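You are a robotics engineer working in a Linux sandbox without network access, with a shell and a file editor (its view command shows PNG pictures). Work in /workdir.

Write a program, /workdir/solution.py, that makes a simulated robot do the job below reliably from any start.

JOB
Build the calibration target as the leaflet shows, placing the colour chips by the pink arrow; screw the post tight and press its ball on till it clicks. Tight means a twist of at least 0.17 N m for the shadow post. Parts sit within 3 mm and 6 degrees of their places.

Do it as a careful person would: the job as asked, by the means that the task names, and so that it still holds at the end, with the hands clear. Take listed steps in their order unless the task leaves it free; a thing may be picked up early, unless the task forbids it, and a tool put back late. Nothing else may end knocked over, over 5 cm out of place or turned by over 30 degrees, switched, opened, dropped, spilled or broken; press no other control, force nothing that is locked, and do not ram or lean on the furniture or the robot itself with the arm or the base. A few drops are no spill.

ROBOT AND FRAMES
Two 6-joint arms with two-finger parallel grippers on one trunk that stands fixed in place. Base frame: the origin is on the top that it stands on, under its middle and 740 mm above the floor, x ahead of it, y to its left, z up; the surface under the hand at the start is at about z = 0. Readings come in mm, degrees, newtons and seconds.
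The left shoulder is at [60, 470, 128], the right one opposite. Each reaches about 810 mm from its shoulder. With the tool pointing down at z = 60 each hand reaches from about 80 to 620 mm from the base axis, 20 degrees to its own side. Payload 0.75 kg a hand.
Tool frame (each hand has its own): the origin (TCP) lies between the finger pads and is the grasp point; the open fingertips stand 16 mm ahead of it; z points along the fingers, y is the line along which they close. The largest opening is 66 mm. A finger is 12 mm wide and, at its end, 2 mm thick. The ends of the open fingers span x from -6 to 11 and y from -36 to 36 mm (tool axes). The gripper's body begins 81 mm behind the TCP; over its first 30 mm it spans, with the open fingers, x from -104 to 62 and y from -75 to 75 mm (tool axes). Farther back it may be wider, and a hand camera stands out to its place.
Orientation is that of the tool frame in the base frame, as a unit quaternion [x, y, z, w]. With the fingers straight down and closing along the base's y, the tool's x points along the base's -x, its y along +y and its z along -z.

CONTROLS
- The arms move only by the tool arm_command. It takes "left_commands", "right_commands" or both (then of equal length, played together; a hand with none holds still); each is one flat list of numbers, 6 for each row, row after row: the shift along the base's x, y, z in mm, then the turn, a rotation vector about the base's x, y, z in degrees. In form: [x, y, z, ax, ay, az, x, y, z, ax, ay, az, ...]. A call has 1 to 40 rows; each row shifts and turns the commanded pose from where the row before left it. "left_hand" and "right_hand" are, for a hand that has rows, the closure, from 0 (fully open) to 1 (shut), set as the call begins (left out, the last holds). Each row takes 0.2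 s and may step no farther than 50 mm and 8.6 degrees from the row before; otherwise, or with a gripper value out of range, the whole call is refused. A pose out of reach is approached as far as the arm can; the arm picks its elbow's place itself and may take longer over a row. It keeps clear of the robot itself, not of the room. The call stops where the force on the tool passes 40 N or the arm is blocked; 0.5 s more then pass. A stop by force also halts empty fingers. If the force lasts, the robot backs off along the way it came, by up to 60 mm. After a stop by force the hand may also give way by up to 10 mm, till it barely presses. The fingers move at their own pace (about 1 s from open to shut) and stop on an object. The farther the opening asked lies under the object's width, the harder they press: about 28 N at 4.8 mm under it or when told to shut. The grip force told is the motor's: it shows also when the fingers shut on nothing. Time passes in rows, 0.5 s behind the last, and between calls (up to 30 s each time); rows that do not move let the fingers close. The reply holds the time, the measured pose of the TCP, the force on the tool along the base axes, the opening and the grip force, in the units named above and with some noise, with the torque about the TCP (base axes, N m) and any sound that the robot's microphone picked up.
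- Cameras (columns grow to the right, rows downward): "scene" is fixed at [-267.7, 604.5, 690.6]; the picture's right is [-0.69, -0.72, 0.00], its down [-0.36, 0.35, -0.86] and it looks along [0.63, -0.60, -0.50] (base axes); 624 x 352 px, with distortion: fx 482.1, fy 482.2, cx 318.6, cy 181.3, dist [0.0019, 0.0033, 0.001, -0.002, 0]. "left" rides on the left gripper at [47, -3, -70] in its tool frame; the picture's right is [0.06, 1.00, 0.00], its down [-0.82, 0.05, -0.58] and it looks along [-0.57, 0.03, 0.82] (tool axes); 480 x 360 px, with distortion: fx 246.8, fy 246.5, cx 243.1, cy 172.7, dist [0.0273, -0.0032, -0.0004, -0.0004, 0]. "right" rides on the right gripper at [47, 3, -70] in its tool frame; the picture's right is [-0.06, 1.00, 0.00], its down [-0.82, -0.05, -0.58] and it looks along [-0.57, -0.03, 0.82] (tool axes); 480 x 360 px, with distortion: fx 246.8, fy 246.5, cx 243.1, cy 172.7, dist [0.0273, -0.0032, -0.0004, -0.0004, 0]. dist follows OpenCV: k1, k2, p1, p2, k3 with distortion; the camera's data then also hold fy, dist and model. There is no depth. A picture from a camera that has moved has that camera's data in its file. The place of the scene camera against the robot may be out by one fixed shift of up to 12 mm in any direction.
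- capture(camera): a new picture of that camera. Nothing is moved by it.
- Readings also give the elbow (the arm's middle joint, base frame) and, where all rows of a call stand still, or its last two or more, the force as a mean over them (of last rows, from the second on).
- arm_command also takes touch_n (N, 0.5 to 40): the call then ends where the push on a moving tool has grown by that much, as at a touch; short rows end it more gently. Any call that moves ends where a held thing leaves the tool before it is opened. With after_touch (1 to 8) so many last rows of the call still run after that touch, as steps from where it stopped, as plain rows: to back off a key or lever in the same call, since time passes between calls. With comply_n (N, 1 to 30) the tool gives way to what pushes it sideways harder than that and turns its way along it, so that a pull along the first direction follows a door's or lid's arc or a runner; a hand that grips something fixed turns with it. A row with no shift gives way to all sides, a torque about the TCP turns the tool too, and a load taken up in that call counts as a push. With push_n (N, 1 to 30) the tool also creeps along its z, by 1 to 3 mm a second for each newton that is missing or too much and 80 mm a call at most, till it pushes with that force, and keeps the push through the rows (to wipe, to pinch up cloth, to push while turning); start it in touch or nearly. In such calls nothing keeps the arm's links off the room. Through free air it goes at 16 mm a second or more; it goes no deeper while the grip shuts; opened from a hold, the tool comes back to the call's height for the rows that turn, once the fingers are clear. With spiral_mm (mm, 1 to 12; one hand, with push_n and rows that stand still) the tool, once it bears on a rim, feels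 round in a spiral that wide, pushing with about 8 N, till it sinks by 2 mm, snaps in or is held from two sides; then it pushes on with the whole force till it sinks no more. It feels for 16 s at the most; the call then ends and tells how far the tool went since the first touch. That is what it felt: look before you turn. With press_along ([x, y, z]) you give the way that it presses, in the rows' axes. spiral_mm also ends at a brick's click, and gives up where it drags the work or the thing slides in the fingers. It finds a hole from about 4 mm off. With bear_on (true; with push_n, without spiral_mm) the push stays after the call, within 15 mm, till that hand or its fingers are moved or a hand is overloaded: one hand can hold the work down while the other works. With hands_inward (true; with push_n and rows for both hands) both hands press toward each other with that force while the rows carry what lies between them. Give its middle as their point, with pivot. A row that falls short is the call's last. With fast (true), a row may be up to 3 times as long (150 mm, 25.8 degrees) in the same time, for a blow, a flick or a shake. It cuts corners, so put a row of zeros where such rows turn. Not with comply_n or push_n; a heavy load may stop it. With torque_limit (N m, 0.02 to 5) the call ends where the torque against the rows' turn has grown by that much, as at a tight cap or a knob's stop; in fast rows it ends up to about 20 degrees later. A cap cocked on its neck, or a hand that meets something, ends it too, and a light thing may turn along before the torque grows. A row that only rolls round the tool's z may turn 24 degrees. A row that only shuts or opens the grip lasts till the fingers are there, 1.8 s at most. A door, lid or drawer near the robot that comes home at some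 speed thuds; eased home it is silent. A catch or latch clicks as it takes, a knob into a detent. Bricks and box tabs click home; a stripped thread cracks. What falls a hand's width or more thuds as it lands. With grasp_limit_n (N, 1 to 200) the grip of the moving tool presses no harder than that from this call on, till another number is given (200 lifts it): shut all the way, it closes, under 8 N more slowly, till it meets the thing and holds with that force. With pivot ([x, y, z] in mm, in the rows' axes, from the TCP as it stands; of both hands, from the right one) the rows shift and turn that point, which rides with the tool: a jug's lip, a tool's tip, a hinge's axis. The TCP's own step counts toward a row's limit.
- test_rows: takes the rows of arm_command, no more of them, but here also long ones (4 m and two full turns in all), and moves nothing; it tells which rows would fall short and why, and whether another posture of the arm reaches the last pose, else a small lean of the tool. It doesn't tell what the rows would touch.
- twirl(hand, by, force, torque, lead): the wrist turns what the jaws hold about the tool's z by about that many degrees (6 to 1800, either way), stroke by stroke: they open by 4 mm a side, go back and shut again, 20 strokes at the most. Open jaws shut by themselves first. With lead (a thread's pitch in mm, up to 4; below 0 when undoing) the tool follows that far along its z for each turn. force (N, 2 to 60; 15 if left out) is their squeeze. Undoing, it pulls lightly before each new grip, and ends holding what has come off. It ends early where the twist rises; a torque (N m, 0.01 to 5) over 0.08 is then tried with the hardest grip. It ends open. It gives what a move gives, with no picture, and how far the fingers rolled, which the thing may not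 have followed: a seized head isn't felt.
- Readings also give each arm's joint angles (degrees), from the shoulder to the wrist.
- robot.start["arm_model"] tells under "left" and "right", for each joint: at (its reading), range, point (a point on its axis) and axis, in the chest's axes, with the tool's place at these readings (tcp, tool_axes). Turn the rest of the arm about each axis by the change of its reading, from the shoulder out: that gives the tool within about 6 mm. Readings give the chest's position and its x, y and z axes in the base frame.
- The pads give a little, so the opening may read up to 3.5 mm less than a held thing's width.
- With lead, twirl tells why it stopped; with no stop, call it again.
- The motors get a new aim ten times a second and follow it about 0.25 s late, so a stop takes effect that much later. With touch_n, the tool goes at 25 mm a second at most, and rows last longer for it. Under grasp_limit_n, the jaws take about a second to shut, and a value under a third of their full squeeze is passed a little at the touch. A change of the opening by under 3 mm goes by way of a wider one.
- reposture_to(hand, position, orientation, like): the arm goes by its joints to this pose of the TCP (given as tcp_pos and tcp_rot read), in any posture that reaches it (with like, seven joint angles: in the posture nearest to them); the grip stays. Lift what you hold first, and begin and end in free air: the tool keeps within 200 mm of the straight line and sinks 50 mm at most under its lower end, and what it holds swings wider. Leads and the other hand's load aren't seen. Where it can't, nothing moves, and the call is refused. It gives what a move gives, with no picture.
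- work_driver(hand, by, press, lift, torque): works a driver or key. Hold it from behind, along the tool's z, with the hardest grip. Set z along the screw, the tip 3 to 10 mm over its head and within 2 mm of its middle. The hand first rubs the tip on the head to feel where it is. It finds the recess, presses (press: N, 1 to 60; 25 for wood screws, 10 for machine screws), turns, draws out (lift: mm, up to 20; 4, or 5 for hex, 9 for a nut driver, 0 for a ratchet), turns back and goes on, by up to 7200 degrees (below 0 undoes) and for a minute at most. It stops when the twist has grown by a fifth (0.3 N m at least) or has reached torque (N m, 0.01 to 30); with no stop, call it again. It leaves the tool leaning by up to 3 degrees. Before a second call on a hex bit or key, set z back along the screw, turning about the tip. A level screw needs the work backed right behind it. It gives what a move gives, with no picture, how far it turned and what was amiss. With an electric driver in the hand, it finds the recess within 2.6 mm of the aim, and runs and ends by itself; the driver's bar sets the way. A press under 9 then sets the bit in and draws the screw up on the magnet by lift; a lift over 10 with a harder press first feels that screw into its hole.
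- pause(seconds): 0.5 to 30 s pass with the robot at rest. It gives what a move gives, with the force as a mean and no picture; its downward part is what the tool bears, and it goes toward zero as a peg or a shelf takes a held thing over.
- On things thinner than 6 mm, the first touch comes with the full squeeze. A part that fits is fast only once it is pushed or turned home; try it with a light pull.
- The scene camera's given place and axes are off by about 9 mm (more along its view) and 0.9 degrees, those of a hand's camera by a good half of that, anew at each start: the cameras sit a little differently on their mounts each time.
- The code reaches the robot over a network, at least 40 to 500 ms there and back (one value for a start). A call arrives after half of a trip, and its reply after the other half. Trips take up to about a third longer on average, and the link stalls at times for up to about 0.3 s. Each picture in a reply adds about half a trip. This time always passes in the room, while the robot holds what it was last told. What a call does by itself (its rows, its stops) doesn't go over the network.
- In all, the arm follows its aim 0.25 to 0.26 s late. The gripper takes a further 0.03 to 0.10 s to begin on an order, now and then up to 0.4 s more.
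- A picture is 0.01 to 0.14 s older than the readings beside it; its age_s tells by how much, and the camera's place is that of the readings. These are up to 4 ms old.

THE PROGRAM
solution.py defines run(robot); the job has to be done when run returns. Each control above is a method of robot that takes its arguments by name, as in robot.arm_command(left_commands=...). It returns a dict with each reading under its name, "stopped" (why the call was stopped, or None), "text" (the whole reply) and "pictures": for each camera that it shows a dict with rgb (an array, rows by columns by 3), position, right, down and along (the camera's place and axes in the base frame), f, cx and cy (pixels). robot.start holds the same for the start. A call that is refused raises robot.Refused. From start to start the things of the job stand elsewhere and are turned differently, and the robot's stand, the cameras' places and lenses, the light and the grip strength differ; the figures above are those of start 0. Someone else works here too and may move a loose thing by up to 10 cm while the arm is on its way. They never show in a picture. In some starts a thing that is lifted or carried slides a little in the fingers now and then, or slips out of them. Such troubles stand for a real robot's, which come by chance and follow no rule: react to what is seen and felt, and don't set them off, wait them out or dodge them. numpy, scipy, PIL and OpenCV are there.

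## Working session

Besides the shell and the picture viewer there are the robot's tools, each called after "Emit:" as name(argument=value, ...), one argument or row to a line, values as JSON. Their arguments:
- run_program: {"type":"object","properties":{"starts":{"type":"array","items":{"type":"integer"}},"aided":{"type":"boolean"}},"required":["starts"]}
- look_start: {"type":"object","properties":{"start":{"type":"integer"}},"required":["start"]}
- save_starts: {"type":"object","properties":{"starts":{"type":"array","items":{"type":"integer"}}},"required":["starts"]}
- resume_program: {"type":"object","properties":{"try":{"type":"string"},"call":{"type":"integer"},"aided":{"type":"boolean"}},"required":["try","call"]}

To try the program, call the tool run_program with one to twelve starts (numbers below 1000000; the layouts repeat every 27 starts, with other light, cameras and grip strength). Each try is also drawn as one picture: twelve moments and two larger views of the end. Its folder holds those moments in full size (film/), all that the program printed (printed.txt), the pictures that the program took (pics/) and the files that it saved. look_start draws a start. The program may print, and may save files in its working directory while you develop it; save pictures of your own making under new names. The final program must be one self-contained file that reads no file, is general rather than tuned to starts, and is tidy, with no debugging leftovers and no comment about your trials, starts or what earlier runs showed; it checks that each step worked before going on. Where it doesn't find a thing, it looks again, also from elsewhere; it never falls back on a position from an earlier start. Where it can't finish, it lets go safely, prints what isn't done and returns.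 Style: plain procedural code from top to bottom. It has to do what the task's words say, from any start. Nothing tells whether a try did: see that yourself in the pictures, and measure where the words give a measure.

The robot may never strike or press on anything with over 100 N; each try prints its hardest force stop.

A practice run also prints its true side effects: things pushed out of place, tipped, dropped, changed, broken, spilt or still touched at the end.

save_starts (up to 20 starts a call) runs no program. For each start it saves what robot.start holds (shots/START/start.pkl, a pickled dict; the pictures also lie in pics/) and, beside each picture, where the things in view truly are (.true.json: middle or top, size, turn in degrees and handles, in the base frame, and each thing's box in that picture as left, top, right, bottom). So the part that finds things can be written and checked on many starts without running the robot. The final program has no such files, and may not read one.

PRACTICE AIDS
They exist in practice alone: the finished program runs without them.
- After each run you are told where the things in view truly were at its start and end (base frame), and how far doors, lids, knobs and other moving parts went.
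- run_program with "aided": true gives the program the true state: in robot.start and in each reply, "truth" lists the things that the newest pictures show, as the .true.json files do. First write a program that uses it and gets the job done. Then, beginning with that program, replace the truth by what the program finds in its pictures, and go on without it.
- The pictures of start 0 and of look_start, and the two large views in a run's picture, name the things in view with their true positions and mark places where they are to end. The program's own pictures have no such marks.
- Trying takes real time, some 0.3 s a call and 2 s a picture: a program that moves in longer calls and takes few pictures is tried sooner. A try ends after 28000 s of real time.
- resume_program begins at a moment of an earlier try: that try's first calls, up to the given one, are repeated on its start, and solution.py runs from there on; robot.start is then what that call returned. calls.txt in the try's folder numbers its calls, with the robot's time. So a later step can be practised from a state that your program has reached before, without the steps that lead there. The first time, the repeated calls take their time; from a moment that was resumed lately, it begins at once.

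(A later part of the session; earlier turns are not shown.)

```bash
cd /workdir && cat src/60_grasp.py src/70_handle.py src/80_fit.py
```

```text
# ---------------------------------------------------------------- choosing where the hand goes

FINGERTIP = 16.0
APPROACH = 45.0
GRIP_REACH = {"ring": 3.5, "chip": 2.0, "post": 3.0, "ball": 5.0}
FITTING_PITCH = {"ring": 16, "chip": 16, "post": 5, "ball": 9}
RIGHTING_TILT = {"ring": 24, "chip": 32, "post": 8, "ball": 16}
FLIP = pose(turn([180, 0, 0]))


def hand_points(gap):
    """Points that span the hand in the tool frame: fingers, body, bracket, camera and wrist."""
    finger = np.vstack([grid(np.linspace(min(-6, -1.1 - 0.36 * back), 9 + 0.2 * back, 4),
                             np.linspace(0, 2.5 + 0.43 * back, 2 + (back > 10)), [FINGERTIP - back]).reshape(-1, 3)
                        for back in (0, 4, 9, 15, 22, 30, 39, 48, 58, 69)])
    blocks = [((-22, 25, 4), (-60, 60, 9), (-65, -50, 2)), ((-35, 35, 4), (-78, 78, 11), (-110, -81, 2)),
              ((-104, 62, 11), (-30, 30, 5), (-110, -81, 2)), ((-130, 60, 6), (-35, 35, 3), (-150, -125, 2)),
              ((30, 68, 3), (-24, 24, 4), (-85, -58, 2)), ((-45, 45, 3), (-45, 45, 3), (-260, -180, 3))]
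    return np.vstack(on_both_fingers(finger, gap) + [grid(*[np.linspace(*span) for span in block]).reshape(-1, 3)
                                                     for block in blocks])


def carried(tools, points):
    return points @ tools[:, :3, :3].transpose(0, 2, 1) + tools[:, None, :3, 3]


def backed_off(tool, distance):
    return tool @ shift(0, 0, -distance)


def opening(name, spare):
    return min(width_of(name) + spare, MAX_GAP)


def rate_poses(w, tools, gap, ways=(), least=1.0):
    """A cost for each tool pose with its ways out; infinite where it is out of reach or too tight."""
    tools, cost, points = np.array(tools), np.zeros(len(tools)), hand_points(gap)
    margin = np.clip((FINGERTIP - points[:, 2]) / 8, 0, 6)
    for way in (np.zeros(3), *ways):
        usable = np.isfinite(cost)
        if not usable.any():
            break
        moved = tools.copy()
        moved[:, :3, 3] += way
        joints, room = reach(w, moved[usable])
        spare = clearance(w, carried(moved[usable], points)) - margin
        rating = np.maximum(15 - room, 0) / 15 + np.abs(joints[:, 5]) / 500 + (np.maximum(7 - spare, 0) ** 2).sum(1) / 400
        cost[usable] += np.where((room > 2) & (spare.min(1) > least), rating, np.inf)
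    return cost


def rate_grasps(w, tools, gap, least=1.0):
    back = -np.array(tools)[:, :3, 2]
    return rate_poses(w, tools, gap, [back * 20, back * APPROACH, UP * 30], least)


def grip_pose(name, pitch):
    """The tool's pose in a part's frame, closing along its y."""
    axes = hand_down(0, pitch)
    middle = UP * np.mean(POST_SECTIONS[0][1:]) if name == "post" else np.zeros(3)
    depth = GRIP_REACH[kind_of(name)] + (2.0 if kind_of(name) == "chip" and abs(pitch) > FITTING_PITCH["chip"] else 0.0)
    return pose(axes, middle - axes[:, 2] * (FINGERTIP - depth))


def spins_of(name):
    return [yawed(angle) for angle in range(0, 360, 90 if kind_of(name) == "chip" else 15)]


def symmetries_of(name):
    return spins_of(name) + [FLIP @ spin for spin in spins_of(name) if kind_of(name) in ("chip", "ring")]


def turned_like(name, place, model):
    """The same pose, written with the axes that are nearest to a model's."""
    if name == "ball":
        return pose(model[:3, :3], place[:3, 3])
    place = max((place @ symmetry for symmetry in symmetries_of(name)), key=lambda option: np.trace(inv(model)[:3, :3] @ option[:3, :3]))
    return place if kind_of(name) == "chip" else place @ yawed(to_six(inv(place) @ model)[5])


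def choose_grasp(w, name):
    """Gives (symmetry, pitch, gap) of the best grasp; one that allows fitting the part at once comes first."""
    best = (np.inf, None)
    for size in np.arange(0, 181, 7.5):
        penalty = size / 10 + 4 * (size > FITTING_PITCH[kind_of(name)])
        if penalty >= best[0]:
            break
        options = [(symmetry, pitch, w["parts"][name] @ symmetry @ grip_pose(name, pitch))
                   for symmetry in symmetries_of(name) for pitch in {size, -size}]
        options = [option for option in options if tilt_of(option[2]) > 130 and abs(option[2][2, 1]) < 0.45]
        for spare, narrowness in ((16, 0), (8, 3)) if options else ():
            tools = [option[2] for option in options]
            cost = rate_grasps(w, tools, opening(name, spare)) + penalty + narrowness + 4 * np.abs(np.array(tools)[:, 2, 1])
            if cost.min() < best[0]:
                best = (cost.min(), (*options[cost.argmin()][:2], opening(name, spare)))
    if best[1] is None:
        raise Mishap(f"there is no way to grasp the {name}")
    return best[1]


def free_spots(w):
    """Open places on the board, within easy reach."""
    points = apply(w["board"], grid(np.arange(-105, 106, 15), np.arange(-235, 236, 15), [0]))
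    room = [beyond_plate(apply(inv(w["plate"]), points)), room_distance(w, points + 60 * UP) - 40]
    room += [norm(points[..., :2] - place[:2, 3], axis=-1) - width_of(name) / 2 for name, place in w["parts"].items()]
    radius = norm(points[..., :2] - w["arm"]["points"][0, :2], axis=-1)
    distance = norm(points[..., :2] - true_tool(w)[:2, 3], axis=-1)
    score = 200 + np.minimum(np.min(room, axis=0), 80) - 0.2 * np.maximum(np.abs(radius - 370) - 60, 0) - 0.04 * distance
    return [spot for _, spot in peaks(score, points, 3, 60)]


def choose_rest(w):
    """Where and how to lay the held part down so that it ends as nearly upright as can be."""
    name = w["held"]
    lean = -np.sign(inv(w["grip"])[0, 2])
    righting = RIGHTING_TILT[kind_of(name)]
    tilts = [tilt for tilt in range(0, 121, 8) if tilt <= righting or name == "ball"] + [83 if name == "post" else 90]
    spots, best = free_spots(w), (np.inf, None)
    for tilt in tilts:
        penalty = tilt / 12 + 8 * (tilt > righting)
        if penalty >= best[0]:
            break
        rests = [pose(axes, spot + UP * resting_height(name, axes)) for spot in spots
                 for axes in (turn([0, 0, yaw]) @ turn([0, -lean * tilt, 0]) for yaw in range(0, 360, 30))]
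        tools = [rest @ inv(w["grip"]) for rest in rests]
        cost = rate_grasps(w, tools, opening(name, 12), -1) + penalty + np.repeat([0, 0.5, 1], 12)
        if cost.min() < best[0]:
            best = (cost.min(), rests[cost.argmin()])
    if best[1] is None:
        raise Mishap(f"there is no place to lay the {name} down")
    return best[1]


def travel(w, target, gap=None):
    """Goes to a true pose along the lowest route that is clear; a load is carried slowly."""
    name = w["held"]
    points = hand_points(w["gap"] if gap is None else max(gap, w["gap"]))
    if name:
        points = np.vstack([points, apply(w["grip"], hull_of(name))])
    needed = min(12 if name else 25, clearance(w, carried(np.array([true_tool(w), target]), points)).min() - 3)
    options = []
    for height in range(85 if name else 125, 246, 20):
        path = route(w, target, height, 42 if name is None else 14 if name == "ball" else 26)
        options.append((min(clearance(w, carried(true_tool(w, path), points)).min(), needed), path))
        if options[-1][0] >= needed:
            break
    room, path = max(options, key=lambda option: option[0])
    if room < min(needed, 2):
        raise Mishap("the hand's way is not clear")
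    follow(w, path, gap)
    check_hold(w)
    if norm(true_tool(w)[:3, 3] - target[:3, 3]) > 15:
        raise Mishap("the hand did not get to where it was sent")


# ---------------------------------------------------------------- picking up and laying down

def look_at(w, point, distance, unlike=None):
    """A view of a point from a free pose, if possible along another line than a given one."""
    heading = np.degrees(np.arctan2(-true_tool(w)[0, 1], true_tool(w)[1, 1]))
    angles = grid(np.arange(-180, 180, 30), (-18, 0, 15, 30, 42)).reshape(-1, 2)
    tools = np.array([aimed_at(w, point, distance, heading + yaw, pitch) for yaw, pitch in angles])
    lines = unit(point - (tools @ w["mount"])[:, :3, 3])
    cost = rate_poses(w, tools, MAX_GAP, least=12) + np.abs(angles[:, 0]) / 150 + np.abs(lines[:, 2] + 0.85) * 6
    for line in [] if unlike is None else unlike:
        cost += np.maximum(55 - np.degrees(np.arccos(np.clip(lines @ line, -1, 1))), 0) / 12
    if not np.isfinite(cost.min()):
        raise Mishap("there is no place to look from")
    travel(w, tools[cost.argmin()], None if w["held"] else MAX_GAP)
    return dict(look(w), line=lines[cost.argmin()])


def look_around(w, point, distance, count):
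    views = []
    for _ in range(count):
        views.append(look_at(w, point, distance, [view["line"] for view in views]))
    return views


def locate(w, name):
    """Makes sure where a part lies, searching ever wider for it; gives the close views of it."""
    for _ in range(6):
        if name not in w["parts"]:
            take_stock(w, survey(w))
        if name not in w["parts"]:
            w["false_spots"] = []
            continue
        known = w["parts"][name]
        views = look_around(w, known[:3, 3], 175 + 35 * (name == "post"), 1)
        place, share = pose_at(w, views, name, known[:3, 3], known)
        note("locate", name=name, share=share, place=place, known=known)
        if share > SEEN:
            w["parts"][name] = place
            return views
        del w["parts"][name]
        views += look_around(w, known[:3, 3] * [1, 1, 0], 290, 2)
        place, share = find_part(w, views, name, known[:3, 3], 150)
        note("look_for", name=name, share=share, place=place, known=known)
        if share > SEEN and norm(place[:3, 3] - known[:3, 3]) > 2:
            w["parts"][name] = place
        else:
            w["false_spots"].append(known[:3, 3])
    raise Mishap(f"the {name} was not found")


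def check_hold(w):
    """Notices a part that has left the fingers, and guesses that it lies below them."""
    name = w["held"]
    if name and (w["gap"] < width_of(name) - 7 or "left the" in str(w["reply"]["stopped"])):
        below = (true_tool(w) @ w["grip"])[:3, 3]
        w["held"], w["parts"][name] = None, shift(*below[:2], surface(w, below) + HALF_HEIGHT[kind_of(name)])
        raise Mishap(f"the {name} slipped out of the fingers")


def pick_up(w, name):
    views = locate(w, name)
    for _ in range(3):
        planned = w["parts"][name]
        symmetry, pitch, gap = choose_grasp(w, name)
        hold = symmetry @ grip_pose(name, pitch)
        travel(w, backed_off(planned @ hold, APPROACH), gap)
        views.append(look(w))
        place, share = pose_at(w, views, name, planned[:3, 3], planned)
        here = share > 0 and fit_outline(views[-1:], place, outline_of(name), [0.5] * 6, (2,))[1]
        note("pregrasp", name=name, share=share, here=here, place=place, planned=planned, pitch=pitch, gap=gap)
        if share < SEEN or here < SEEN:
            raise Mishap(f"the {name} has been moved")
        w["parts"][name] = place = turned_like(name, place, planned)
        change = difference(place, planned)
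        if norm(change[:3]) < 5 and norm(change[3:]) < 10 and np.isfinite(rate_grasps(w, [place @ hold], gap, 0)[0]):
            break
    else:
        raise Mishap(f"the {name} does not show clearly")
    tool = place @ hold
    arrive(w, backed_off(tool, 15), tool[:3, 2], [0, 0, 12], 0.9)
    glide(w, true_tool(w) @ shift(0, 0, (inv(true_tool(w)) @ tool)[2, 3]), 4, trust=0)
    miss = (inv(tool) @ true_tool(w))[:3, 3]
    note("descended", name=name, miss=miss)
    if miss[2] < -3.5 or norm(miss[:2]) > 3.5:
        glide(w, backed_off(tool, APPROACH), trust=0)
        raise Mishap(f"the fingers met something on their way to the {name}")
    set_gap(w, 0)
    note("closed", name=name, gap=w["gap"])
    if not -4.5 < w["gap"] - width_of(name) < 1.5:
        let_go(w, gap)
        raise Mishap(f"the fingers did not close on the {name}")
    w["held"], w["grip"], w["false_spots"] = name, inv(true_tool(w)) @ w["parts"].pop(name) @ symmetry, []
    w["grip"][1, 3] = 0
    glide(w, shift(0, 0, 30) @ true_tool(w), 10)
    check_hold(w)


def measure_grip(w, view):
    """Sees how the held part sits between the fingers, as it may have slid there."""
    name, views = w["held"], [dict(view, camera=w["mount"])]
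    outline = outline_of(name)
    starts = []
    for pitch in [0] if name == "ball" else range(-40, 41, 10):
        axes = turn([0, pitch, 0]) @ w["grip"][:3, :3]
        pivot = [0, 0, FINGERTIP - 4]
        points = pivot + turn([0, pitch, 0]) @ (w["grip"][:3, 3] - pivot) + grid(np.arange(-8, 8.1), [0], np.arange(-3, 9.1, 1.5)).reshape(-1, 3)
        match = match_outline(views, outline, axes, points)
        starts.append((match.max(), pose(axes, points[match.argmax()])))
    grip, share, _ = fit_outline(views, w["grip"], outline, [1.5, 1, 0.7, 1.5, 2, 1.5], (5, 3, 2, 2))
    slid, better, _ = fit_outline(views, max(starts, key=lambda start: start[0])[1], outline, [2, 1, 2, 2, 6, 2], (4, 3, 2, 2))
    note("grip", name=name, before=w["grip"], grip=grip, share=share, slid=slid, better=better, joints=view["joints"], gap=view["gap"])
    w["grip"] = slid if better > share + 0.05 else grip
    return max(share, better) > SEEN


def let_go(w, gap):
    set_gap(w, gap)
    w["held"] = None
    glide(w, backed_off(true_tool(w), APPROACH), 10)


def lay_down(w):
    """Sets the held part on the board, from where it can be taken again with a better grip."""
    name = w["held"]
    measure_grip(w, look(w))
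    rest = choose_rest(w)
    travel(w, shift(0, 0, 25) @ rest @ inv(w["grip"]))
    measure_grip(w, look(w))
    arrive(w, shift(0, 0, 4) @ rest @ inv(w["grip"]), -UP, [0, 0, 12], 3)
    glide(w, shift(0, 0, rest[2, 3] - (true_tool(w) @ w["grip"])[2, 3] - 0.7) @ true_tool(w), 1.5, trust=0)
    check_hold(w)
    w["parts"][name] = true_tool(w) @ w["grip"]
    note("rest", name=name, rest=rest, at=w["parts"][name])
    let_go(w, opening(name, 12))


# ---------------------------------------------------------------- fitting the parts

ENTRY_HEIGHT = {"black ring": STUD_HEIGHT, "grey ring": 13.0, "white ring": 13.0, "post": 11.0, "ball": 7.0}


def target_of(w, name):
    """Where a part belongs."""
    if name in CHIP_POCKETS:
        return w["plate"] @ pocket(CHIP_POCKETS[name]) @ shift(0, 0, HALF_HEIGHT["chip"])
    return w["plate"] @ shift(0, 0, {"post": 44.5, "ball": 78.0}.get(name, HALF_HEIGHT["ring"]))


def measure_plate(w, view):
    """Brings the plate's pose up to date from a close view; says whether it is still about there."""
    bodies = [apply(w["parts"][name], hull_of(name)) for name in w["placed"]]
    if w["held"]:
        bodies.append(apply(view["tool"] @ w["grip"], hull_of(w["held"])))
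    view = without(view, bodies)
    plate, share, count = fit_outline([view], w["plate"], plate_outline, [2, 2, 1, 0.3, 0.3, 1], (5, 3, 2, 2))
    if share < 0.65:
        plate, share, count = fit_outline([view], w["plate"], plate_outline, [8, 8, 1, 0.3, 0.3, 6], (14, 10, 7, 5, 3, 2, 2))
    note("plate", before=w["plate"], plate=plate, share=share, count=count)
    if share < 0.55 or count < 25:
        return False
    w["plate"] = plate
    w["parts"].update({name: target_of(w, name) for name in w["placed"]})
    return True


def choose_spin(w):
    """The best way round to bring the held part to its place, or None if its grip won't do."""
    name = w["held"]
    tools = [target_of(w, name) @ spin @ inv(w["grip"]) for spin in spins_of(name)]
    cost = rate_grasps(w, tools, opening(name, 8), -1.5)
    cost += np.abs(reach(w, np.array(tools))[0][:, 5] - w["joints"][5]) / 400
    upright = angle_between(w["grip"][:3, 2], -UP) < FITTING_PITCH[kind_of(name)] + 5
    return spins_of(name)[cost.argmin()] if upright and np.isfinite(cost.min()) else None


def tool_over(w, spin, height, aside=(0, 0)):
    """The tool pose that holds the part that high over its place."""
    return target_of(w, w["held"]) @ shift(*aside, height) @ spin @ inv(w["grip"])


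def held_height(w):
    return (inv(target_of(w, w["held"])) @ true_tool(w) @ w["grip"])[2, 3]


def sink_to(w, height, step=1.5, **options):
    """Moves the held part straight along the plate's axis."""
    reply = glide(w, shift(*(w["plate"][:3, 2] * (height - held_height(w)))) @ true_tool(w), step, trust=0, **options)
    check_hold(w)
    return reply


def take_aim(w):
    """Measures the held part and the plate in one picture."""
    view = look(w)
    if not measure_grip(w, view):
        raise Mishap(f"the {w['held']} does not show between the fingers")
    if not measure_plate(w, view):
        raise Mishap("the plate has been moved")


def line_up(w, spin, height, aside=(0, 0)):
    """Brings the foot of the held part over the middle of its place."""
    foot = -UP * HALF_HEIGHT[kind_of(w["held"])]
    for _ in range(3):
        arrive(w, tool_over(w, spin, height, aside), -w["plate"][:3, 2], apply(w["grip"], foot), 0.55)
        check_hold(w)
        take_aim(w)
        miss = apply(inv(target_of(w, w["held"])) @ true_tool(w) @ w["grip"], foot)[:2] - aside
        note("line_up", name=w["held"], miss=miss, height=held_height(w))
        if norm(miss) < 0.8:
            break


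def insert(w, spin):
    """Lowers a ring or a chip home; where it lands on the rim, it is lifted and tried again."""
    name = w["held"]
    entry = ENTRY_HEIGHT.get(name, FRAME_HEIGHT)
    for aside in [(0, 0)] * 2 + list(0.8 * circle(5)[[0, 2, 4, 1, 3], :2]) + list(1.5 * circle(7)[[0, 3, 6, 2, 5, 1, 4], :2]):
        line_up(w, spin, entry + 2, aside)
        for level in [entry] + [13.0] * (name == "black ring") + [2.0]:
            sink_to(w, level - 3.3, 2)
            note("sunk", name=name, level=level, aside=aside, err=to_six(inv(target_of(w, name)) @ true_tool(w) @ w["grip"] @ inv(spin)))
            if held_height(w) > min(level - 1.7, 1e9 if level > 2 else 2) and level > 2 or level == 2 and held_height(w) > 2:
                break
        else:
            return
        sink_to(w, entry + 4, 4)
    raise Mishap(f"the {name} does not go in")


def is_in_place(w, name, views):
    """Looks whether a part sits at its place, level and turned right."""
    target = target_of(w, name)
    place, share, _ = fit_outline(views, target, outline_of(name), [1, 1, 1, 2, 2, 2], (4, 3, 2, 2))
    error = to_six(inv(target) @ turned_like(name, place, target))
    note("verify", name=name, share=share, error=error)
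    return share > SEEN and norm(error[:3]) < 2.5 and norm(error[3:]) < 5


def fit_part(w, name):
    """One attempt at bringing a part to its place."""
    if w["held"] is None:
        pick_up(w, name)
    spin = choose_spin(w)
    if spin is not None:
        travel(w, tool_over(w, spin, max(ENTRY_HEIGHT.get(name, 0) + 15, 38 * (name not in ("post", "ball")))))
        take_aim(w)
        spin = choose_spin(w)
    if spin is None:
        lay_down(w)
        return
    insert(w, spin)
    w["parts"][name] = target_of(w, name)
    let_go(w, opening(name, 8))
    w["placed"].append(name)
    view = look(w)
    measure_plate(w, view)
    if not is_in_place(w, name, [view]):
        w["placed"].remove(name)
        raise Mishap(f"the {name} does not sit right")
```

```bash
cd /workdir && cat dev/build.sh dev/prep.py dev/common.py dev/rec.py dev/show.py dev/off.py dev/v1.py dev/exp10.py dev/tab.py; ls runs; ls runs/016_start25
```

```text
#!/bin/bash
# build.sh main.py : development build
cd /workdir; cat src/[0-8]*.py dev/common.py $@ dev/rec.py > solution.py; python3 -m py_compile solution.py && wc -l solution.py

def prepare(w):
    park_left_arm(w['robot'])
    views=survey(w)
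    w['finger_mount']=w['mount']=mount_from_fingers(w,views)
    find_plate(w,[locate_view(w,v) for v in views])
    views=[locate_view(w,v) for v in views+calibrate(w)]
    find_board(w,views)
    take_stock(w,views)
    print('; '.join(f"{n[:4]} {np.round(p[:3,3]).astype(int)} T{round(tilt_of(p))}" for n,p in w['parts'].items()))
    return views

def work(w,names):
    for name in names:
        for attempt in range(8):
            try: fit_part(w,name)
            except Mishap as e: print(len(_LOG)-1,'MISHAP',e)
            if name in w['placed']: break
        else: return
        save_world(w,name.split()[0])

def save_world(w,label,**extra):
    d={k:v for k,v in w.items() if k not in('robot','reply')}; d.update(extra); d['call']=len(_LOG)-1
    _pk.dump(d,open(f'w_{label}.pkl','wb')); print('saved',label,'call',d['call'])
def load_world(robot,path):
    w=_pk.load(open('/workdir/runs/'+path,'rb')); w['robot']=robot; w['gap']=w.get('gap',66.0)
    take_reading(w,robot.start); return w


# ---- development recorder
import pickle as _pk, time as _tm, traceback as _tb
np.set_printoptions(precision=2,suppress=True,linewidth=200,legacy='1.25')
def _slim(out):
    out=dict(out)
    if out.get('pictures'): out['pictures']={c:{k:v for k,v in p.items() if k!='rgb'} for c,p in out['pictures'].items()}
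    return out
_LOG=[]; _NOTES=[]
def note(kind,**kw): _NOTES.append((len(_LOG)-1,kind,_pk.loads(_pk.dumps(kw))))
class _Rec:
    def __init__(s,r):
        s._r=r; s.start=r.start; s.Refused=r.Refused; s.log=_LOG; _LOG.append(('start',{},_slim(r.start)))
    def __getattr__(s,n):
        f=getattr(s._r,n)
        def g(**kw):
            out=f(**kw); s.log.append((n,kw,_slim(out)))
            if out.get('stopped'): print('   [stopped]',len(s.log)-1,n,out['stopped'][:150])
            for line in out.get('text','').split('\n'):
                if 'sound' in line or 'heard' in line or 'out of reach' in line: print('   [text]',len(s.log)-1,line[:200])
            return out
        return g
_run=run
def run(robot):
    r=_Rec(robot); t=_tm.process_time()
    try: _run(r)
    except Exception: print(_tb.format_exc()[-1500:])
    finally:
        _pk.dump((_LOG,_NOTES),open('log.pkl','wb'))
        print('cpu',round(_tm.process_time()-t,1),'calls',len(r.log)-1)
"""show.py run [kinds]: the notes of a run"""
from off import *
d=glob.glob('/workdir/runs/'+sys.argv[1]+'*')[0]; L,N=run_log(d); kinds=sys.argv[2:]
f=lambda x: np.round(x,1)
for i,k,n in N:
    if kinds and k not in kinds and n.get('name','').split(' ')[0] not in kinds: continue
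    s=n.get('name','')[:6]
    if k in('locate','look_for'): print(i,k,s,round(n['share'],2),None if n['place'] is None else (f(n['place'][:3,3]),round(tilt_of(n['place'])),f(n['place'][:3,3]-n['known'][:3,3])))
    elif k=='pregrasp': print(i,k,s,round(n['share'],2),round(float(n['here']),2),None if n['place'] is None else (f(n['place'][:3,3]-n['planned'][:3,3]),round(tilt_of(n['place']))),'pitch',n['pitch'],'gap',n['gap'])
    elif k=='grip': print(i,k,s,round(n['share'],2),f(difference(n['grip'],n['before'])),'|',round(n['better'],2),f(difference(n['slid'],n['before'])),'at',f(n['grip'][:3,3]))
    elif k=='plate': print(i,k,round(n['share'],2),round(n['count']),f(to_six(inv(n['before'])@n['plate'])))
    elif k=='rest': print(i,k,s,f(n['rest'][:3,3]),round(tilt_of(n['rest'])),f(difference(n['at'],n['rest'])))
    else: print(i,k,s,{a:(np.round(b,2) if not isinstance(b,(str,type(None))) else b) for a,b in n.items() if a!='name'})
import sys,glob,json,pickle,os,re
sys.path.insert(0,'/workdir/dev')
from u import grid as montage
from PIL import Image
for _f in sorted(glob.glob('/workdir/src/[0-8]*.py')): exec(compile(open(_f).read(),_f,'exec'))
np.set_printoptions(precision=2,suppress=True,linewidth=200,legacy='1.25')
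def note(*a,**k): pass
def load_pic(f):
    p=json.load(open(f[:-4]+'.json')); p['rgb']=np.array(Image.open(f).convert('RGB')); return p
class Fake:
    def __init__(s,start): s.start=start; s.pic=None
    def capture(s,camera): return {'pictures':{'right':s.pic}}
def truth_of(s):
    T={}
    for f in glob.glob(f'/workdir/shots/{s%27}/pics/*.true.json'):
        for t in json.load(open(f))['things']: T[t['name']]=t
    return T
def world006(d):
    s=int(d.split('start')[-1]); start=pickle.load(open(f'/workdir/shots/{s}/start.pkl','rb'))
    r=Fake(start); w=new_world(r); views=[]
    for f in sorted(glob.glob(d+'/pics/*_right.png'))[1:]:
        r.pic=load_pic(f)
        tool=reported_camera(r.pic)@inv(w['nominal_mount']); w['joints']=reach(dict(w,offsets=np.zeros(6),level=np.eye(4)),tool[None])[0][0]
        v=look(w); v['rgb']=r.pic['rgb']; v['name']=os.path.basename(f)[:3]; views.append(v)
    w['finger_mount']=w['mount']=mount_from_fingers(w,views[:6])
    find_plate(w,[locate_view(w,v) for v in views[:6]])
    S=[]
    for v in views[6:14]:
        place,_=plate_in_view(locate_view(w,v),w['plate'])
        if place is not None:
            S.append((v['joints'],inv(v['camera'])@nearest_sixth(place,w['plate']))); solve_calibration(w,S)
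    views=[locate_view(w,v) for v in views]
    w['plate']=turn_to_arrow(views[6:14],w['plate'])
    px=[project(v,apply(w['plate'],32*circle(12))) for v in views[6:14]]
    w['white']=np.median(np.vstack([sample(v['colour'],a[is_free(v['free'],a)]) for v,a in zip(views[6:14],px)]),axis=0)
    T=truth_of(s); c=np.array(T['target plate']['centre'],float)
    return w,views,T
def draw(view,place,outline,img=None,s=4,half=40,centre=None):
    rows=outline(apply(inv(place),view['camera'][:3,3])); px=project(view,apply(place,rows[:,:3]))
    c=np.round(project(view,place[:3,3] if centre is None else centre)).astype(int)
    im=np.pad(view['rgb'] if img is None else img,((200,200),(200,200),(0,0)))
    c=np.clip(c,-100,[560,440])
    crop=cv2.resize(im[c[1]-half+200:c[1]+half+200,c[0]-half+200:c[0]+half+200],None,fx=s,fy=s,interpolation=cv2.INTER_CUBIC)
    for p,ok in zip(px,is_free(view['free'],px)):
        q=((p-c+half+0.5)*s-0.5); cv2.circle(crop,(int(round(q[0])),int(round(q[1]))),1,(255,0,0) if ok else (0,0,255),-1)
    return crop

TN={'black ring':'black target ring','grey ring':'grey target ring','white ring':'white target ring','post':'shadow post','ball':'post ball',**{n:n.replace(' chip',' colour chip') for n in CHIP_POCKETS}}

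def run_log(d): return pickle.load(open(d+'/log.pkl','rb'))
def run_pics(d):
    """picture file of each capture in the log, by log index"""
    L,N=run_log(d); fs=sorted(glob.glob(d+'/pics/*_right.png'),key=lambda f:int(os.path.basename(f).split('_')[0]))
    idx=[i for i,l in enumerate(L) if l[0]=='capture']
    return dict(zip(idx,fs[len(fs)-len(idx):]))
def view_of(w,f,joints,gap):
    w=dict(w,robot=Fake(None),joints=joints,gap=gap); w['robot'].pic=load_pic(f)
    v=look(w); v['rgb']=w['robot'].pic['rgb']; v['name']=os.path.basename(f).split('_')[0]; return v
import sys; sys.path.insert(0,'dev')
from u import *
d=sys.argv[1]; fs=sorted(glob.glob(d+'/pics/*_right.png'))
a,b=int(sys.argv[2]),int(sys.argv[3]); fs=fs[a:b]
grid([np.array(Image.open(f).convert('RGB')) for f in fs],'dev/a.png',int(sys.argv[4]) if len(sys.argv)>4 else 4,float(sys.argv[5]) if len(sys.argv)>5 else 1.0,[os.path.basename(f)[:3] for f in fs])

def run(robot):
    w=load_world(robot,'011_start25/w_ready.pkl'); w['false_spots']=[]
    work(w,ORDER[:9])
import json,glob,pickle,numpy as np
names=['target kit board','target plate','black target ring','grey target ring','white target ring','shadow post','post ball']+[c+' colour chip' for c in 'red orange yellow green blue purple'.split()]+['laundry basket']
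alln=set()
for s in range(30):
    T={}
    for f in glob.glob(f'shots/{s}/pics/*.true.json'):
        for t in json.load(open(f))['things']: T[t['name']]=t; alln.add(t['name'])
    row=[]
    for n in names:
        if n in T:
            t=T[n]; c=t['centre']; row.append(f"{n.split()[0][:3] if n[:6]!='target' else n.split()[1][:3]}({c[0]:.0f},{c[1]:.0f},{c[2]:.0f}"+(f" y{t['yaw']:.0f}" if n[:6]=='target' else '')+(f" T{t['tilt']}" if t['tilt'] else '')+")")
        else: row.append(n[:3]+'-')
    print(s,' '.join(row))
print(alln)
for s in range(30):
    d=pickle.load(open(f'shots/{s}/start.pkl','rb'))
    print(s,d['left_tcp_pos'],d['right_tcp_pos'],d['right_tcp_rot'],d['arm_model']['right']['point'][1], np.round(d['pictures']['scene']['position']), d['pictures']['right']['f'],d['pictures']['right']['cx'],d['pictures']['right']['cy'])
003_start13
004_start0
005_start10
005_start3
005_start4
005_start7
006_start12
006_start13
006_start14
006_start18
006_start22
006_start5
007_start13
007_start5
008_start13
009_start4
010_start4
011_start25
012_start25
013_start25
014_start17
015_start25
016_start25
calls.txt
film
film.png
log.pkl
pics
printed.txt
solution.py
w_black.pkl
w_blue.pkl
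w_green.pkl
w_grey.pkl
w_orange.pkl
w_purple.pkl
w_red.pkl
w_white.pkl
w_yellow.pkl
```

```bash
cd /workdir/dev && python3 show.py 016 | head -150
```

```text
2 locate black  0.81 (array([ 463.4, -351.2,   16.4]), 0, array([ 0.4, -0.1,  0.1]))
4 pregrasp black  0.42 0.01 (array([-0.,  0., -0.]), 0) pitch 0.0 gap 43.8
6 locate black  0.0 None
10 look_for black  0.79 (array([ 477.1, -444.5,   16.5]), 0, array([ 13.7, -93.3,   0. ]))
12 locate black  0.66 (array([ 477.7, -444.7,   16.1]), 0, array([ 0.6, -0.2, -0.4]))
14 pregrasp black  0.75 0.87 (array([-0.1,  0.1,  0. ]), 0) pitch 0.0 gap 43.8
17 descended black  {'miss': array([0.56, 0.45, 0.39])}
18 closed black  {'gap': 26.5}
21 grip black  0.74 [ 0.3  0.2  0.  -0.2 -0.4 -0. ] | 0.75 [-1.1  0.2  1.6 -0.   1.6  0. ] at [-1.5  0.2 11. ]
21 plate 0.9 158 [ 0.2 -0.1  0.1 -0.1  0.   0. ]
27 grip black  0.81 [-0.1 -0.   0.2 -0.  -0.  -0. ] | 0.83 [-1.  -0.   1.1  0.2  2.3 -0. ] at [-1.6  0.2 11.1]
27 plate 0.88 151 [-0.1 -0.  -0.1  0.   0.1 -0. ]
27 line_up black  {'miss': array([ 0.41, -0.22]), 'height': 24.98}
28 sunk black  {'level': 24.0, 'aside': array([0, 0]), 'err': array([ 0.23, -0.13, 21.84, -0.18,  0.  ,  0.13])}
29 sunk black  {'level': 13.0, 'aside': array([0, 0]), 'err': array([ 0.13,  0.34, 10.62, -0.14,  0.34,  0.13])}
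30 sunk black  {'level': 2.0, 'aside': array([0, 0]), 'err': array([ 0.17,  0.53,  0.13, -0.14,  0.35,  0.03])}
33 plate 0.91 184 [ 0.  -0.  -0.1 -0.   0.   0. ]
33 verify black  {'share': 0.71, 'error': array([ 0.06,  0.5 , -0.48,  0.64, -0.27,  0.  ])}
35 locate grey r 0.57 (array([ 168.2, -297.3,    6.1]), 0, array([ 0.4,  0.3, -0.4]))
37 pregrasp grey r 0.62 0.73 (array([-0.2, -0.3,  0.2]), 0) pitch 0.0 gap 58.8
41 descended grey r {'miss': array([ 0.03, -0.28, -0.44])}
42 closed grey r {'gap': 41.5}
45 grip grey r 0.8 [-0.2  0.3 -0.2 -0.   0.2 -0. ] | 0.81 [ 0.2  0.3 -0.7 -0.1  0.9 -0. ] at [-0.7  0.3 11.4]
45 plate 0.9 171 [ 0.1  0.2  0.1 -0.  -0.   0. ]
50 grip grey r 0.79 [-0.2 -0.1  0.  -0.1 -0.5  0. ] | 0.8 [-0.3 -0.1  0.2 -0.2 -0.8 -0. ] at [-0.9  0.3 11.5]
50 plate 0.87 168 [-0.1 -0.3 -0.1  0.   0.  -0. ]
50 line_up grey r {'miss': array([-0.01, -0.11]), 'height': 14.17}
51 sunk grey r {'level': 13.0, 'aside': array([0, 0]), 'err': array([ 0.34,  0.26, 10.19, -0.46,  0.25,  0.03])}
52 sunk grey r {'level': 2.0, 'aside': array([0, 0]), 'err': array([ 0.4 ,  0.51, -0.12, -0.56,  0.37,  0.04])}
55 plate 0.92 201 [-0.   0.2  0.2  0.   0.   0. ]
55 verify grey r {'share': 0.85, 'error': array([ 0.3 ,  0.79, -0.45,  0.35, -0.61,  0.  ])}
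57 locate white  0.83 (array([ 391.4, -370. ,   15.6]), 0, array([ 0.2,  0.4, -0.5]))
59 pregrasp white  0.84 0.92 (array([-0.3, -0.1,  0.2]), 0) pitch 0.0 gap 66.0
63 descended white  {'miss': array([-0.23, -0.88,  0.06])}
64 closed white  {'gap': 56.1}
67 grip white  0.64 [-0.   0.  -0.3 -0.1 -0.1 -0. ] | 0.65 [ 0.1  0.  -0.6  0.1 -0.1  0. ] at [ 0.2  0.  11.9]
67 plate 0.9 137 [-0.  -0.1 -0.3  0.1 -0.   0. ]
73 grip white  0.79 [ 0.1  0.  -0.1  0.3  0.2  0. ] | 0.79 [ 0.1  0.  -0.2  0.4  0.2  0. ] at [ 0.2  0.  11.8]
73 plate 0.86 157 [ 0.   0.2  0.1  0.   0.  -0. ]
73 line_up white  {'miss': array([-0.15,  0.31]), 'height': 14.19}
74 sunk white  {'level': 13.0, 'aside': array([0, 0]), 'err': array([ 0.03,  0.32, 10.24,  0.2 , -0.17, -0.23])}
75 sunk white  {'level': 2.0, 'aside': array([0, 0]), 'err': array([-0.18,  0.89, -0.25,  0.31, -0.18, -0.23])}
78 plate 0.92 211 [ 0.1 -0.2  0.6 -0.   0.   0. ]
78 verify white  {'share': 0.8, 'error': array([-0.62,  1.16, -0.35, -0.35, -0.86,  0.  ])}
80 locate yellow 0.76 (array([288.1,  44.3,  17.9]), 1, array([ 0.2, -0.5, -0.8]))
82 pregrasp yellow 0.79 0.78 (array([ 0. ,  0.2, -0.2]), 0) pitch 7.5 gap 38.0
87 descended yellow {'miss': array([ 0.33, -0.84,  0.43])}
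88 closed yellow {'gap': 20.7}
90 grip yellow 0.5 [ 0.1 -0.3 -0.3 -0.5  0.9  1. ] | 0.64 [ 1.3 -0.4 -2.1 -0.2  1.8 -0.1] at [-0.5 -0.3 11.8]
92 grip yellow 0.64 [-0.8  0.5  0.4  0.2 -1.5 -0.2] | 0.81 [-1.6  0.4  1.9  0.  -1.7  0.1] at [-0.1  0.1 10.4]
94 grip yellow 0.83 [-0.   0.2  0.  -0.1  0.   0.2] | 0.83 [-0.1  0.1  0.1 -0.1 -0.   0.2] at [-0.9  0.2 12. ]
96 rest yellow [ 399.1 -347.6   18.5] 0 [-0.8  0.5  0.4  0.1 -0.2  0.4]
100 locate yellow 0.62 (array([ 398.6, -347.3,   18.1]), 0, array([ 0.3, -0.2, -0.8]))
102 pregrasp yellow 0.7 0.78 (array([-0.2, -0.1,  0.2]), 0) pitch 0.0 gap 38.0
104 descended yellow {'miss': array([-0.41,  0.26,  0.03])}
105 closed yellow {'gap': 20.7}
108 grip yellow 0.75 [-0.  -0.1  0.1 -0.   0.  -0. ] | 0.75 [-0.1 -0.1  0.2 -0.   0.1 -0. ] at [-1.4 -0.1 12.4]
108 plate 0.89 130 [-0.   0.  -0.3  0.1 -0.   0. ]
112 grip yellow 0.66 [ 0.1  0.1 -0.1 -0.1 -0.2  0.1] | 0.61 [-0.5 -0.8  0.6 -0.3  8.4 -0.2] at [-1.3  0.  12.3]
112 plate 0.82 65 [-0.2 -0.2 -0.2 -0.  -0.  -0.1]
112 line_up yellow {'miss': array([-0.14,  0.92]), 'height': 6.21}
114 grip yellow 0.75 [ 0.  -0.1 -0.1 -0.2 -0.2  0.2] | 0.68 [-0.5 -0.7  0.5 -0.3  8.5  0.1] at [-1.3 -0.1 12.3]
114 plate 0.83 66 [ 0.1  0.3  0.3  0.  -0.   0. ]
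114 line_up yellow {'miss': array([-0.12,  0.46]), 'height': 6.46}
115 sunk yellow {'level': 5.0, 'aside': array([0, 0]), 'err': array([-0.48, -0.47,  3.96, -0.49, -0.15, -0.14])}
120 grip yellow 0.8 [-0.   0.   0.  -0.   0.1 -0. ] | 0.68 [-0.7 -0.7  0.9 -0.2  8.3 -0.1] at [-1.3 -0.1 12.3]
120 plate 0.78 66 [ 0.2 -0.1  0.   0.  -0.   0. ]
120 line_up yellow {'miss': array([-0.09, -0.21]), 'height': 6.24}
121 sunk yellow {'level': 5.0, 'aside': array([0, 0]), 'err': array([-0.08, -0.35,  1.82,  0.18, -0.13,  0.  ])}
122 sunk yellow {'level': 2.0, 'aside': array([0, 0]), 'err': array([-0.27, -0.36,  0.3 ,  0.04, -0.22,  0.  ])}
125 plate 0.9 136 [-0.3  0.1 -0.2  0.1 -0.  -0. ]
125 verify yellow {'share': 0.75, 'error': array([-0.  , -0.36, -0.67, -1.16, -0.38,  0.18])}
127 locate orange 0.76 (array([306.1,  -4.7,  17.8]), 0, array([-0.2, -0.4, -1. ]))
129 pregrasp orange 0.76 0.79 (array([-0.1,  0.2, -0. ]), 0) pitch 0.0 gap 38.0
132 descended orange {'miss': array([ 0.1 , -0.47, -1.04])}
133 closed orange {'gap': 20.7}
136 grip orange 0.66 [-0.1  0.1  0.2 -0.  -0.3  0. ] | 0.68 [-0.7  0.2  1.   0.1  7.9 -0.1] at [-0.2  0.1 13.3]
136 plate 0.93 141 [ 0.2  0.2  0.3 -0.1 -0.  -0. ]
144 grip orange 0.83 [ 0.2  0.2 -0.2  0.  -0.2 -0.1] | 0.86 [ 0.3  0.2 -0.5  0.1 -0.3 -0.1] at [ 0.   0.3 13. ]
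144 plate 0.78 66 [-0.  -0.2 -0.2 -0.   0.  -0. ]
144 line_up orange {'miss': array([-0.65, -0.92]), 'height': 7.32}
148 grip orange 0.82 [-0.1 -0.2  0.2 -0.2  0.3  0.2] | 0.82 [-0.2 -0.2  0.3 -0.2  0.4  0.3] at [-0.1  0.2 13.2]
148 plate 0.75 61 [ 0.1 -0.1  0.  -0.   0.   0. ]
148 line_up orange {'miss': array([0.05, 0.48]), 'height': 6.68}
149 sunk orange {'level': 5.0, 'aside': array([0, 0]), 'err': array([ 0.11,  0.17,  1.02,  0.03, -0.3 , -0.38])}
150 sunk orange {'level': 2.0, 'aside': array([0, 0]), 'err': array([-0.12,  0.27, -0.39, -0.02, -0.14, -0.38])}
153 plate 0.9 111 [-0.1  0.1  0.1  0.  -0.  -0. ]
153 verify orange {'share': 0.65, 'error': array([ 0.26,  0.31, -0.36, -0.75,  0.48, -0.36])}
155 locate red ch 0.75 (array([396.9,  21.1,  18. ]), 0, array([-0.5, -1.1, -0.5]))
157 pregrasp red ch 0.7 0.67 (array([ 0.4,  0.7, -1.1]), 0) pitch -15.0 gap 38.0
160 descended red ch {'miss': array([-1.03,  0.8 , -2.67])}
161 closed red ch {'gap': 20.7}
164 grip red ch 0.82 [-0.1  0.  -0.2 -0.1  0.   0.3] | 0.5 [ -4.2   0.    1.1   0.2 -21.3  -0.5] at [ 0.9  0.  15.4]
164 plate 0.93 116 [ 0.2 -0.2 -0.3 -0.  -0.   0.1]
166 grip red ch 0.85 [ 0.1  0.2 -0.3  0.  -0.1  0. ] | 0.88 [ 0.4  0.2 -0.9  0.1 -0.3  0. ] at [ 1.   0.2 15.2]
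166 plate 0.86 101 [-0.2 -0.1 -0.1 -0.  -0.  -0. ]
166 line_up red ch {'miss': array([-1.18, -0.02]), 'height': 10.94}
169 grip red ch 0.8 [ 0.1 -0.1 -0.2  0.2 -0.  -0.1] | 0.82 [ 0.4 -0.  -0.7  0.4  0.4 -0.2] at [ 1.1  0.1 15. ]
169 plate 0.86 101 [ 0.1 -0.1  0.3 -0.  -0.  -0. ]
169 line_up red ch {'miss': array([-0.33, -0.34]), 'height': 8.4}
170 sunk red ch {'level': 5.0, 'aside': array([0, 0]), 'err': array([ 0.83,  0.11,  2.88, -0.29,  0.04,  0.16])}
171 sunk red ch {'level': 2.0, 'aside': array([0, 0]), 'err': array([ 0.79,  0.23, -0.9 , -0.28,  0.17,  0.16])}
174 plate 0.91 119 [-0.   0.1 -0.2 -0.1 -0.   0. ]
174 verify red ch {'share': 0.61, 'error': array([ 0.3 ,  0.23, -0.1 , -0.07,  0.43, -0.2 ])}
176 locate purple 0.7 (array([185.1, -46.3,   7.9]), 0, array([-0.1, -0.1, -0.8]))
178 pregrasp purple 0.72 0.77 (array([-0.1, -0. , -0. ]), 0) pitch 0.0 gap 30.0
181 descended purple {'miss': array([0.1 , 0.08, 0.44])}
182 closed purple {'gap': 20.7}
185 grip purple 0.73 [-0.5  0.1  0.2 -0.1  0.6  0.1] | 0.73 [-0.9  0.1  1.  -0.2  0.8  0.3] at [-0.3  0.1 13.6]
185 plate 0.78 57 [-0.1  0.2  0.2 -0.  -0.   0.1]
187 grip purple 0.84 [ 0.   0.1  0.1 -0.  -0.2  0. ] | 0.84 [-0.   0.1  0.1 -0.  -0.3  0. ] at [-0.3  0.2 13.6]
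187 plate 0.7 34 [ 0.2 -0.2 -0.1  0.  -0.  -0.1]
187 line_up purple {'miss': array([-0.22,  0.36]), 'height': 5.96}
188 sunk purple {'level': 5.0, 'aside': array([0, 0]), 'err': array([-0.64,  0.5 ,  3.35, -0.21, -0.1 ,  0.16])}
191 grip purple 0.84 [-0.   0.   0.1  0.  -0.  -0. ] | 0.84 [-0.   0.   0.1 -0.   0.  -0. ] at [-0.3  0.2 13.7]
191 plate 0.72 37 [-0.3  0.2 -0.1 -0.  -0.  -0. ]
191 line_up purple {'miss': array([-0.08, -0.33]), 'height': 8.12}
192 sunk purple {'level': 5.0, 'aside': array([0, 0]), 'err': array([-0.26, -0.51,  1.99, -0.09,  0.06,  0.  ])}
193 sunk purple {'level': 2.0, 'aside': array([0, 0]), 'err': array([-0.5 , -0.21, -0.81, -0.09,  0.18, -0.23])}
196 plate 0.86 60 [ 0.1 -0.1  0.3  0.   0.   0. ]
196 verify purple {'share': 0.61, 'error': array([ 0.25, -0.32, -0.17, -0.26,  0.47, -0.18])}
198 locate blue c 0.73 (array([344. , -47.5,  17.8]), 0, array([-0.4, -0.2, -0.6]))
200 pregrasp blue c 0.76 0.8 (array([ 0.1, -0.2, -0.2]), 0) pitch 0.0 gap 38.0
203 descended blue c {'miss': array([ 0.55,  0.82, -0.28])}
204 closed blue c {'gap': 20.7}
207 grip blue c 0.71 [-0.5 -0.1 -0.2 -0.2  0.1  0.2] | 0.73 [-0.3 -0.1 -0.5 -0.2  0.2  0.2] at [-1.5 -0.1 12.5]
207 plate 0.92 73 [-0.3  0.2 -0.7 -0.  -0.   0.1]
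211 grip blue c 0.92 [ 0.1 -0.2 -0.1 -0.1 -0.4  0. ] | 0.92 [ 0.1 -0.2 -0.3 -0.1 -0.4  0.1] at [-1.4 -0.3 12.4]
211 plate 0.79 47 [ 0.2 -0.1  0.1 -0.  -0.  -0.1]
211 line_up blue c {'miss': array([-0.  , -0.41]), 'height': 7.6}
212 sunk blue c {'level': 5.0, 'aside': array([0, 0]), 'err': array([-0.26, -0.42,  2.12, -0.07, -0.45, -0.12])}
213 sunk blue c {'level': 2.0, 'aside': array([0, 0]), 'err': array([-0.28, -0.35,  0.62, -0.13, -0.55, -0.12])}
216 plate 0.9 60 [ 0.2 -0.2 -0.1  0.1  0.1  0.1]
216 verify blue c {'share': 0.66, 'error': array([-0.38, -0.34, -0.41,  0.35, -0.21,  0.06])}
218 locate green  0.8 (array([451.3, -31.3,  17.6]), 0, array([-0. , -0.1,  0.1]))
220 pregrasp green  0.8 0.81 (array([-0. ,  0. , -0.1]), 0) pitch 7.5 gap 38.0
222 descended green  {'miss': array([ 1.24,  0.73, -2.56])}
223 closed green  {'gap': 20.7}
226 grip green  0.76 [-0.3  0.1 -0.  -0.2 -0.1  0.4] | 0.76 [-0.4  0.1  0.2 -0.2 -0.2  0.4] at [-1.2  0.1 15.6]
226 plate 0.94 76 [-0.3  0.2  0.5  0.1 -0.  -0.1]
229 grip green  0.62 [ 0.2 -0.4 -0.2 -0.  -0.3  0. ] | 0.62 [ 0.3 -0.5 -0.4 -0.  -0.3 -0. ] at [-1.  -0.3 15.4]
229 plate 0.75 27 [ 0.4 -0.2 -0.1  0.  -0.1  0.2]
229 line_up green  {'miss': array([0.68, 0.47]), 'height': 8.02}
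235 grip green  0.65 [ 0.2  0.6 -0.2  0.   0.4 -0.1] | 0.68 [ 0.3  0.6 -0.4  0.   0.4 -0. ] at [-0.9  0.3 15.2]
235 plate 0.81 25 [-0.2 -0.2 -0.   0.  -0.1 -0. ]
235 line_up green  {'miss': array([-0.99, -0.32]), 'height': 6.11}
240 grip green  0.63 [ 0.  -0.1 -0.1 -0.   0.  -0.1] | 0.66 [ 0.  -0.2 -0.1 -0.1 -0.  -0.1] at [-0.9  0.1 15.2]
240 plate 0.9 25 [ 0.3  0.2  0.2  0.1 -0.1 -0. ]
240 line_up green  {'miss': array([ 0.25, -0.38]), 'height': 5.09}
241 sunk green  {'level': 5.0, 'aside': array([0, 0]), 'err': array([ 0.17,  0.56,  2.14,  0.03, -0.08,  0.14])}
```

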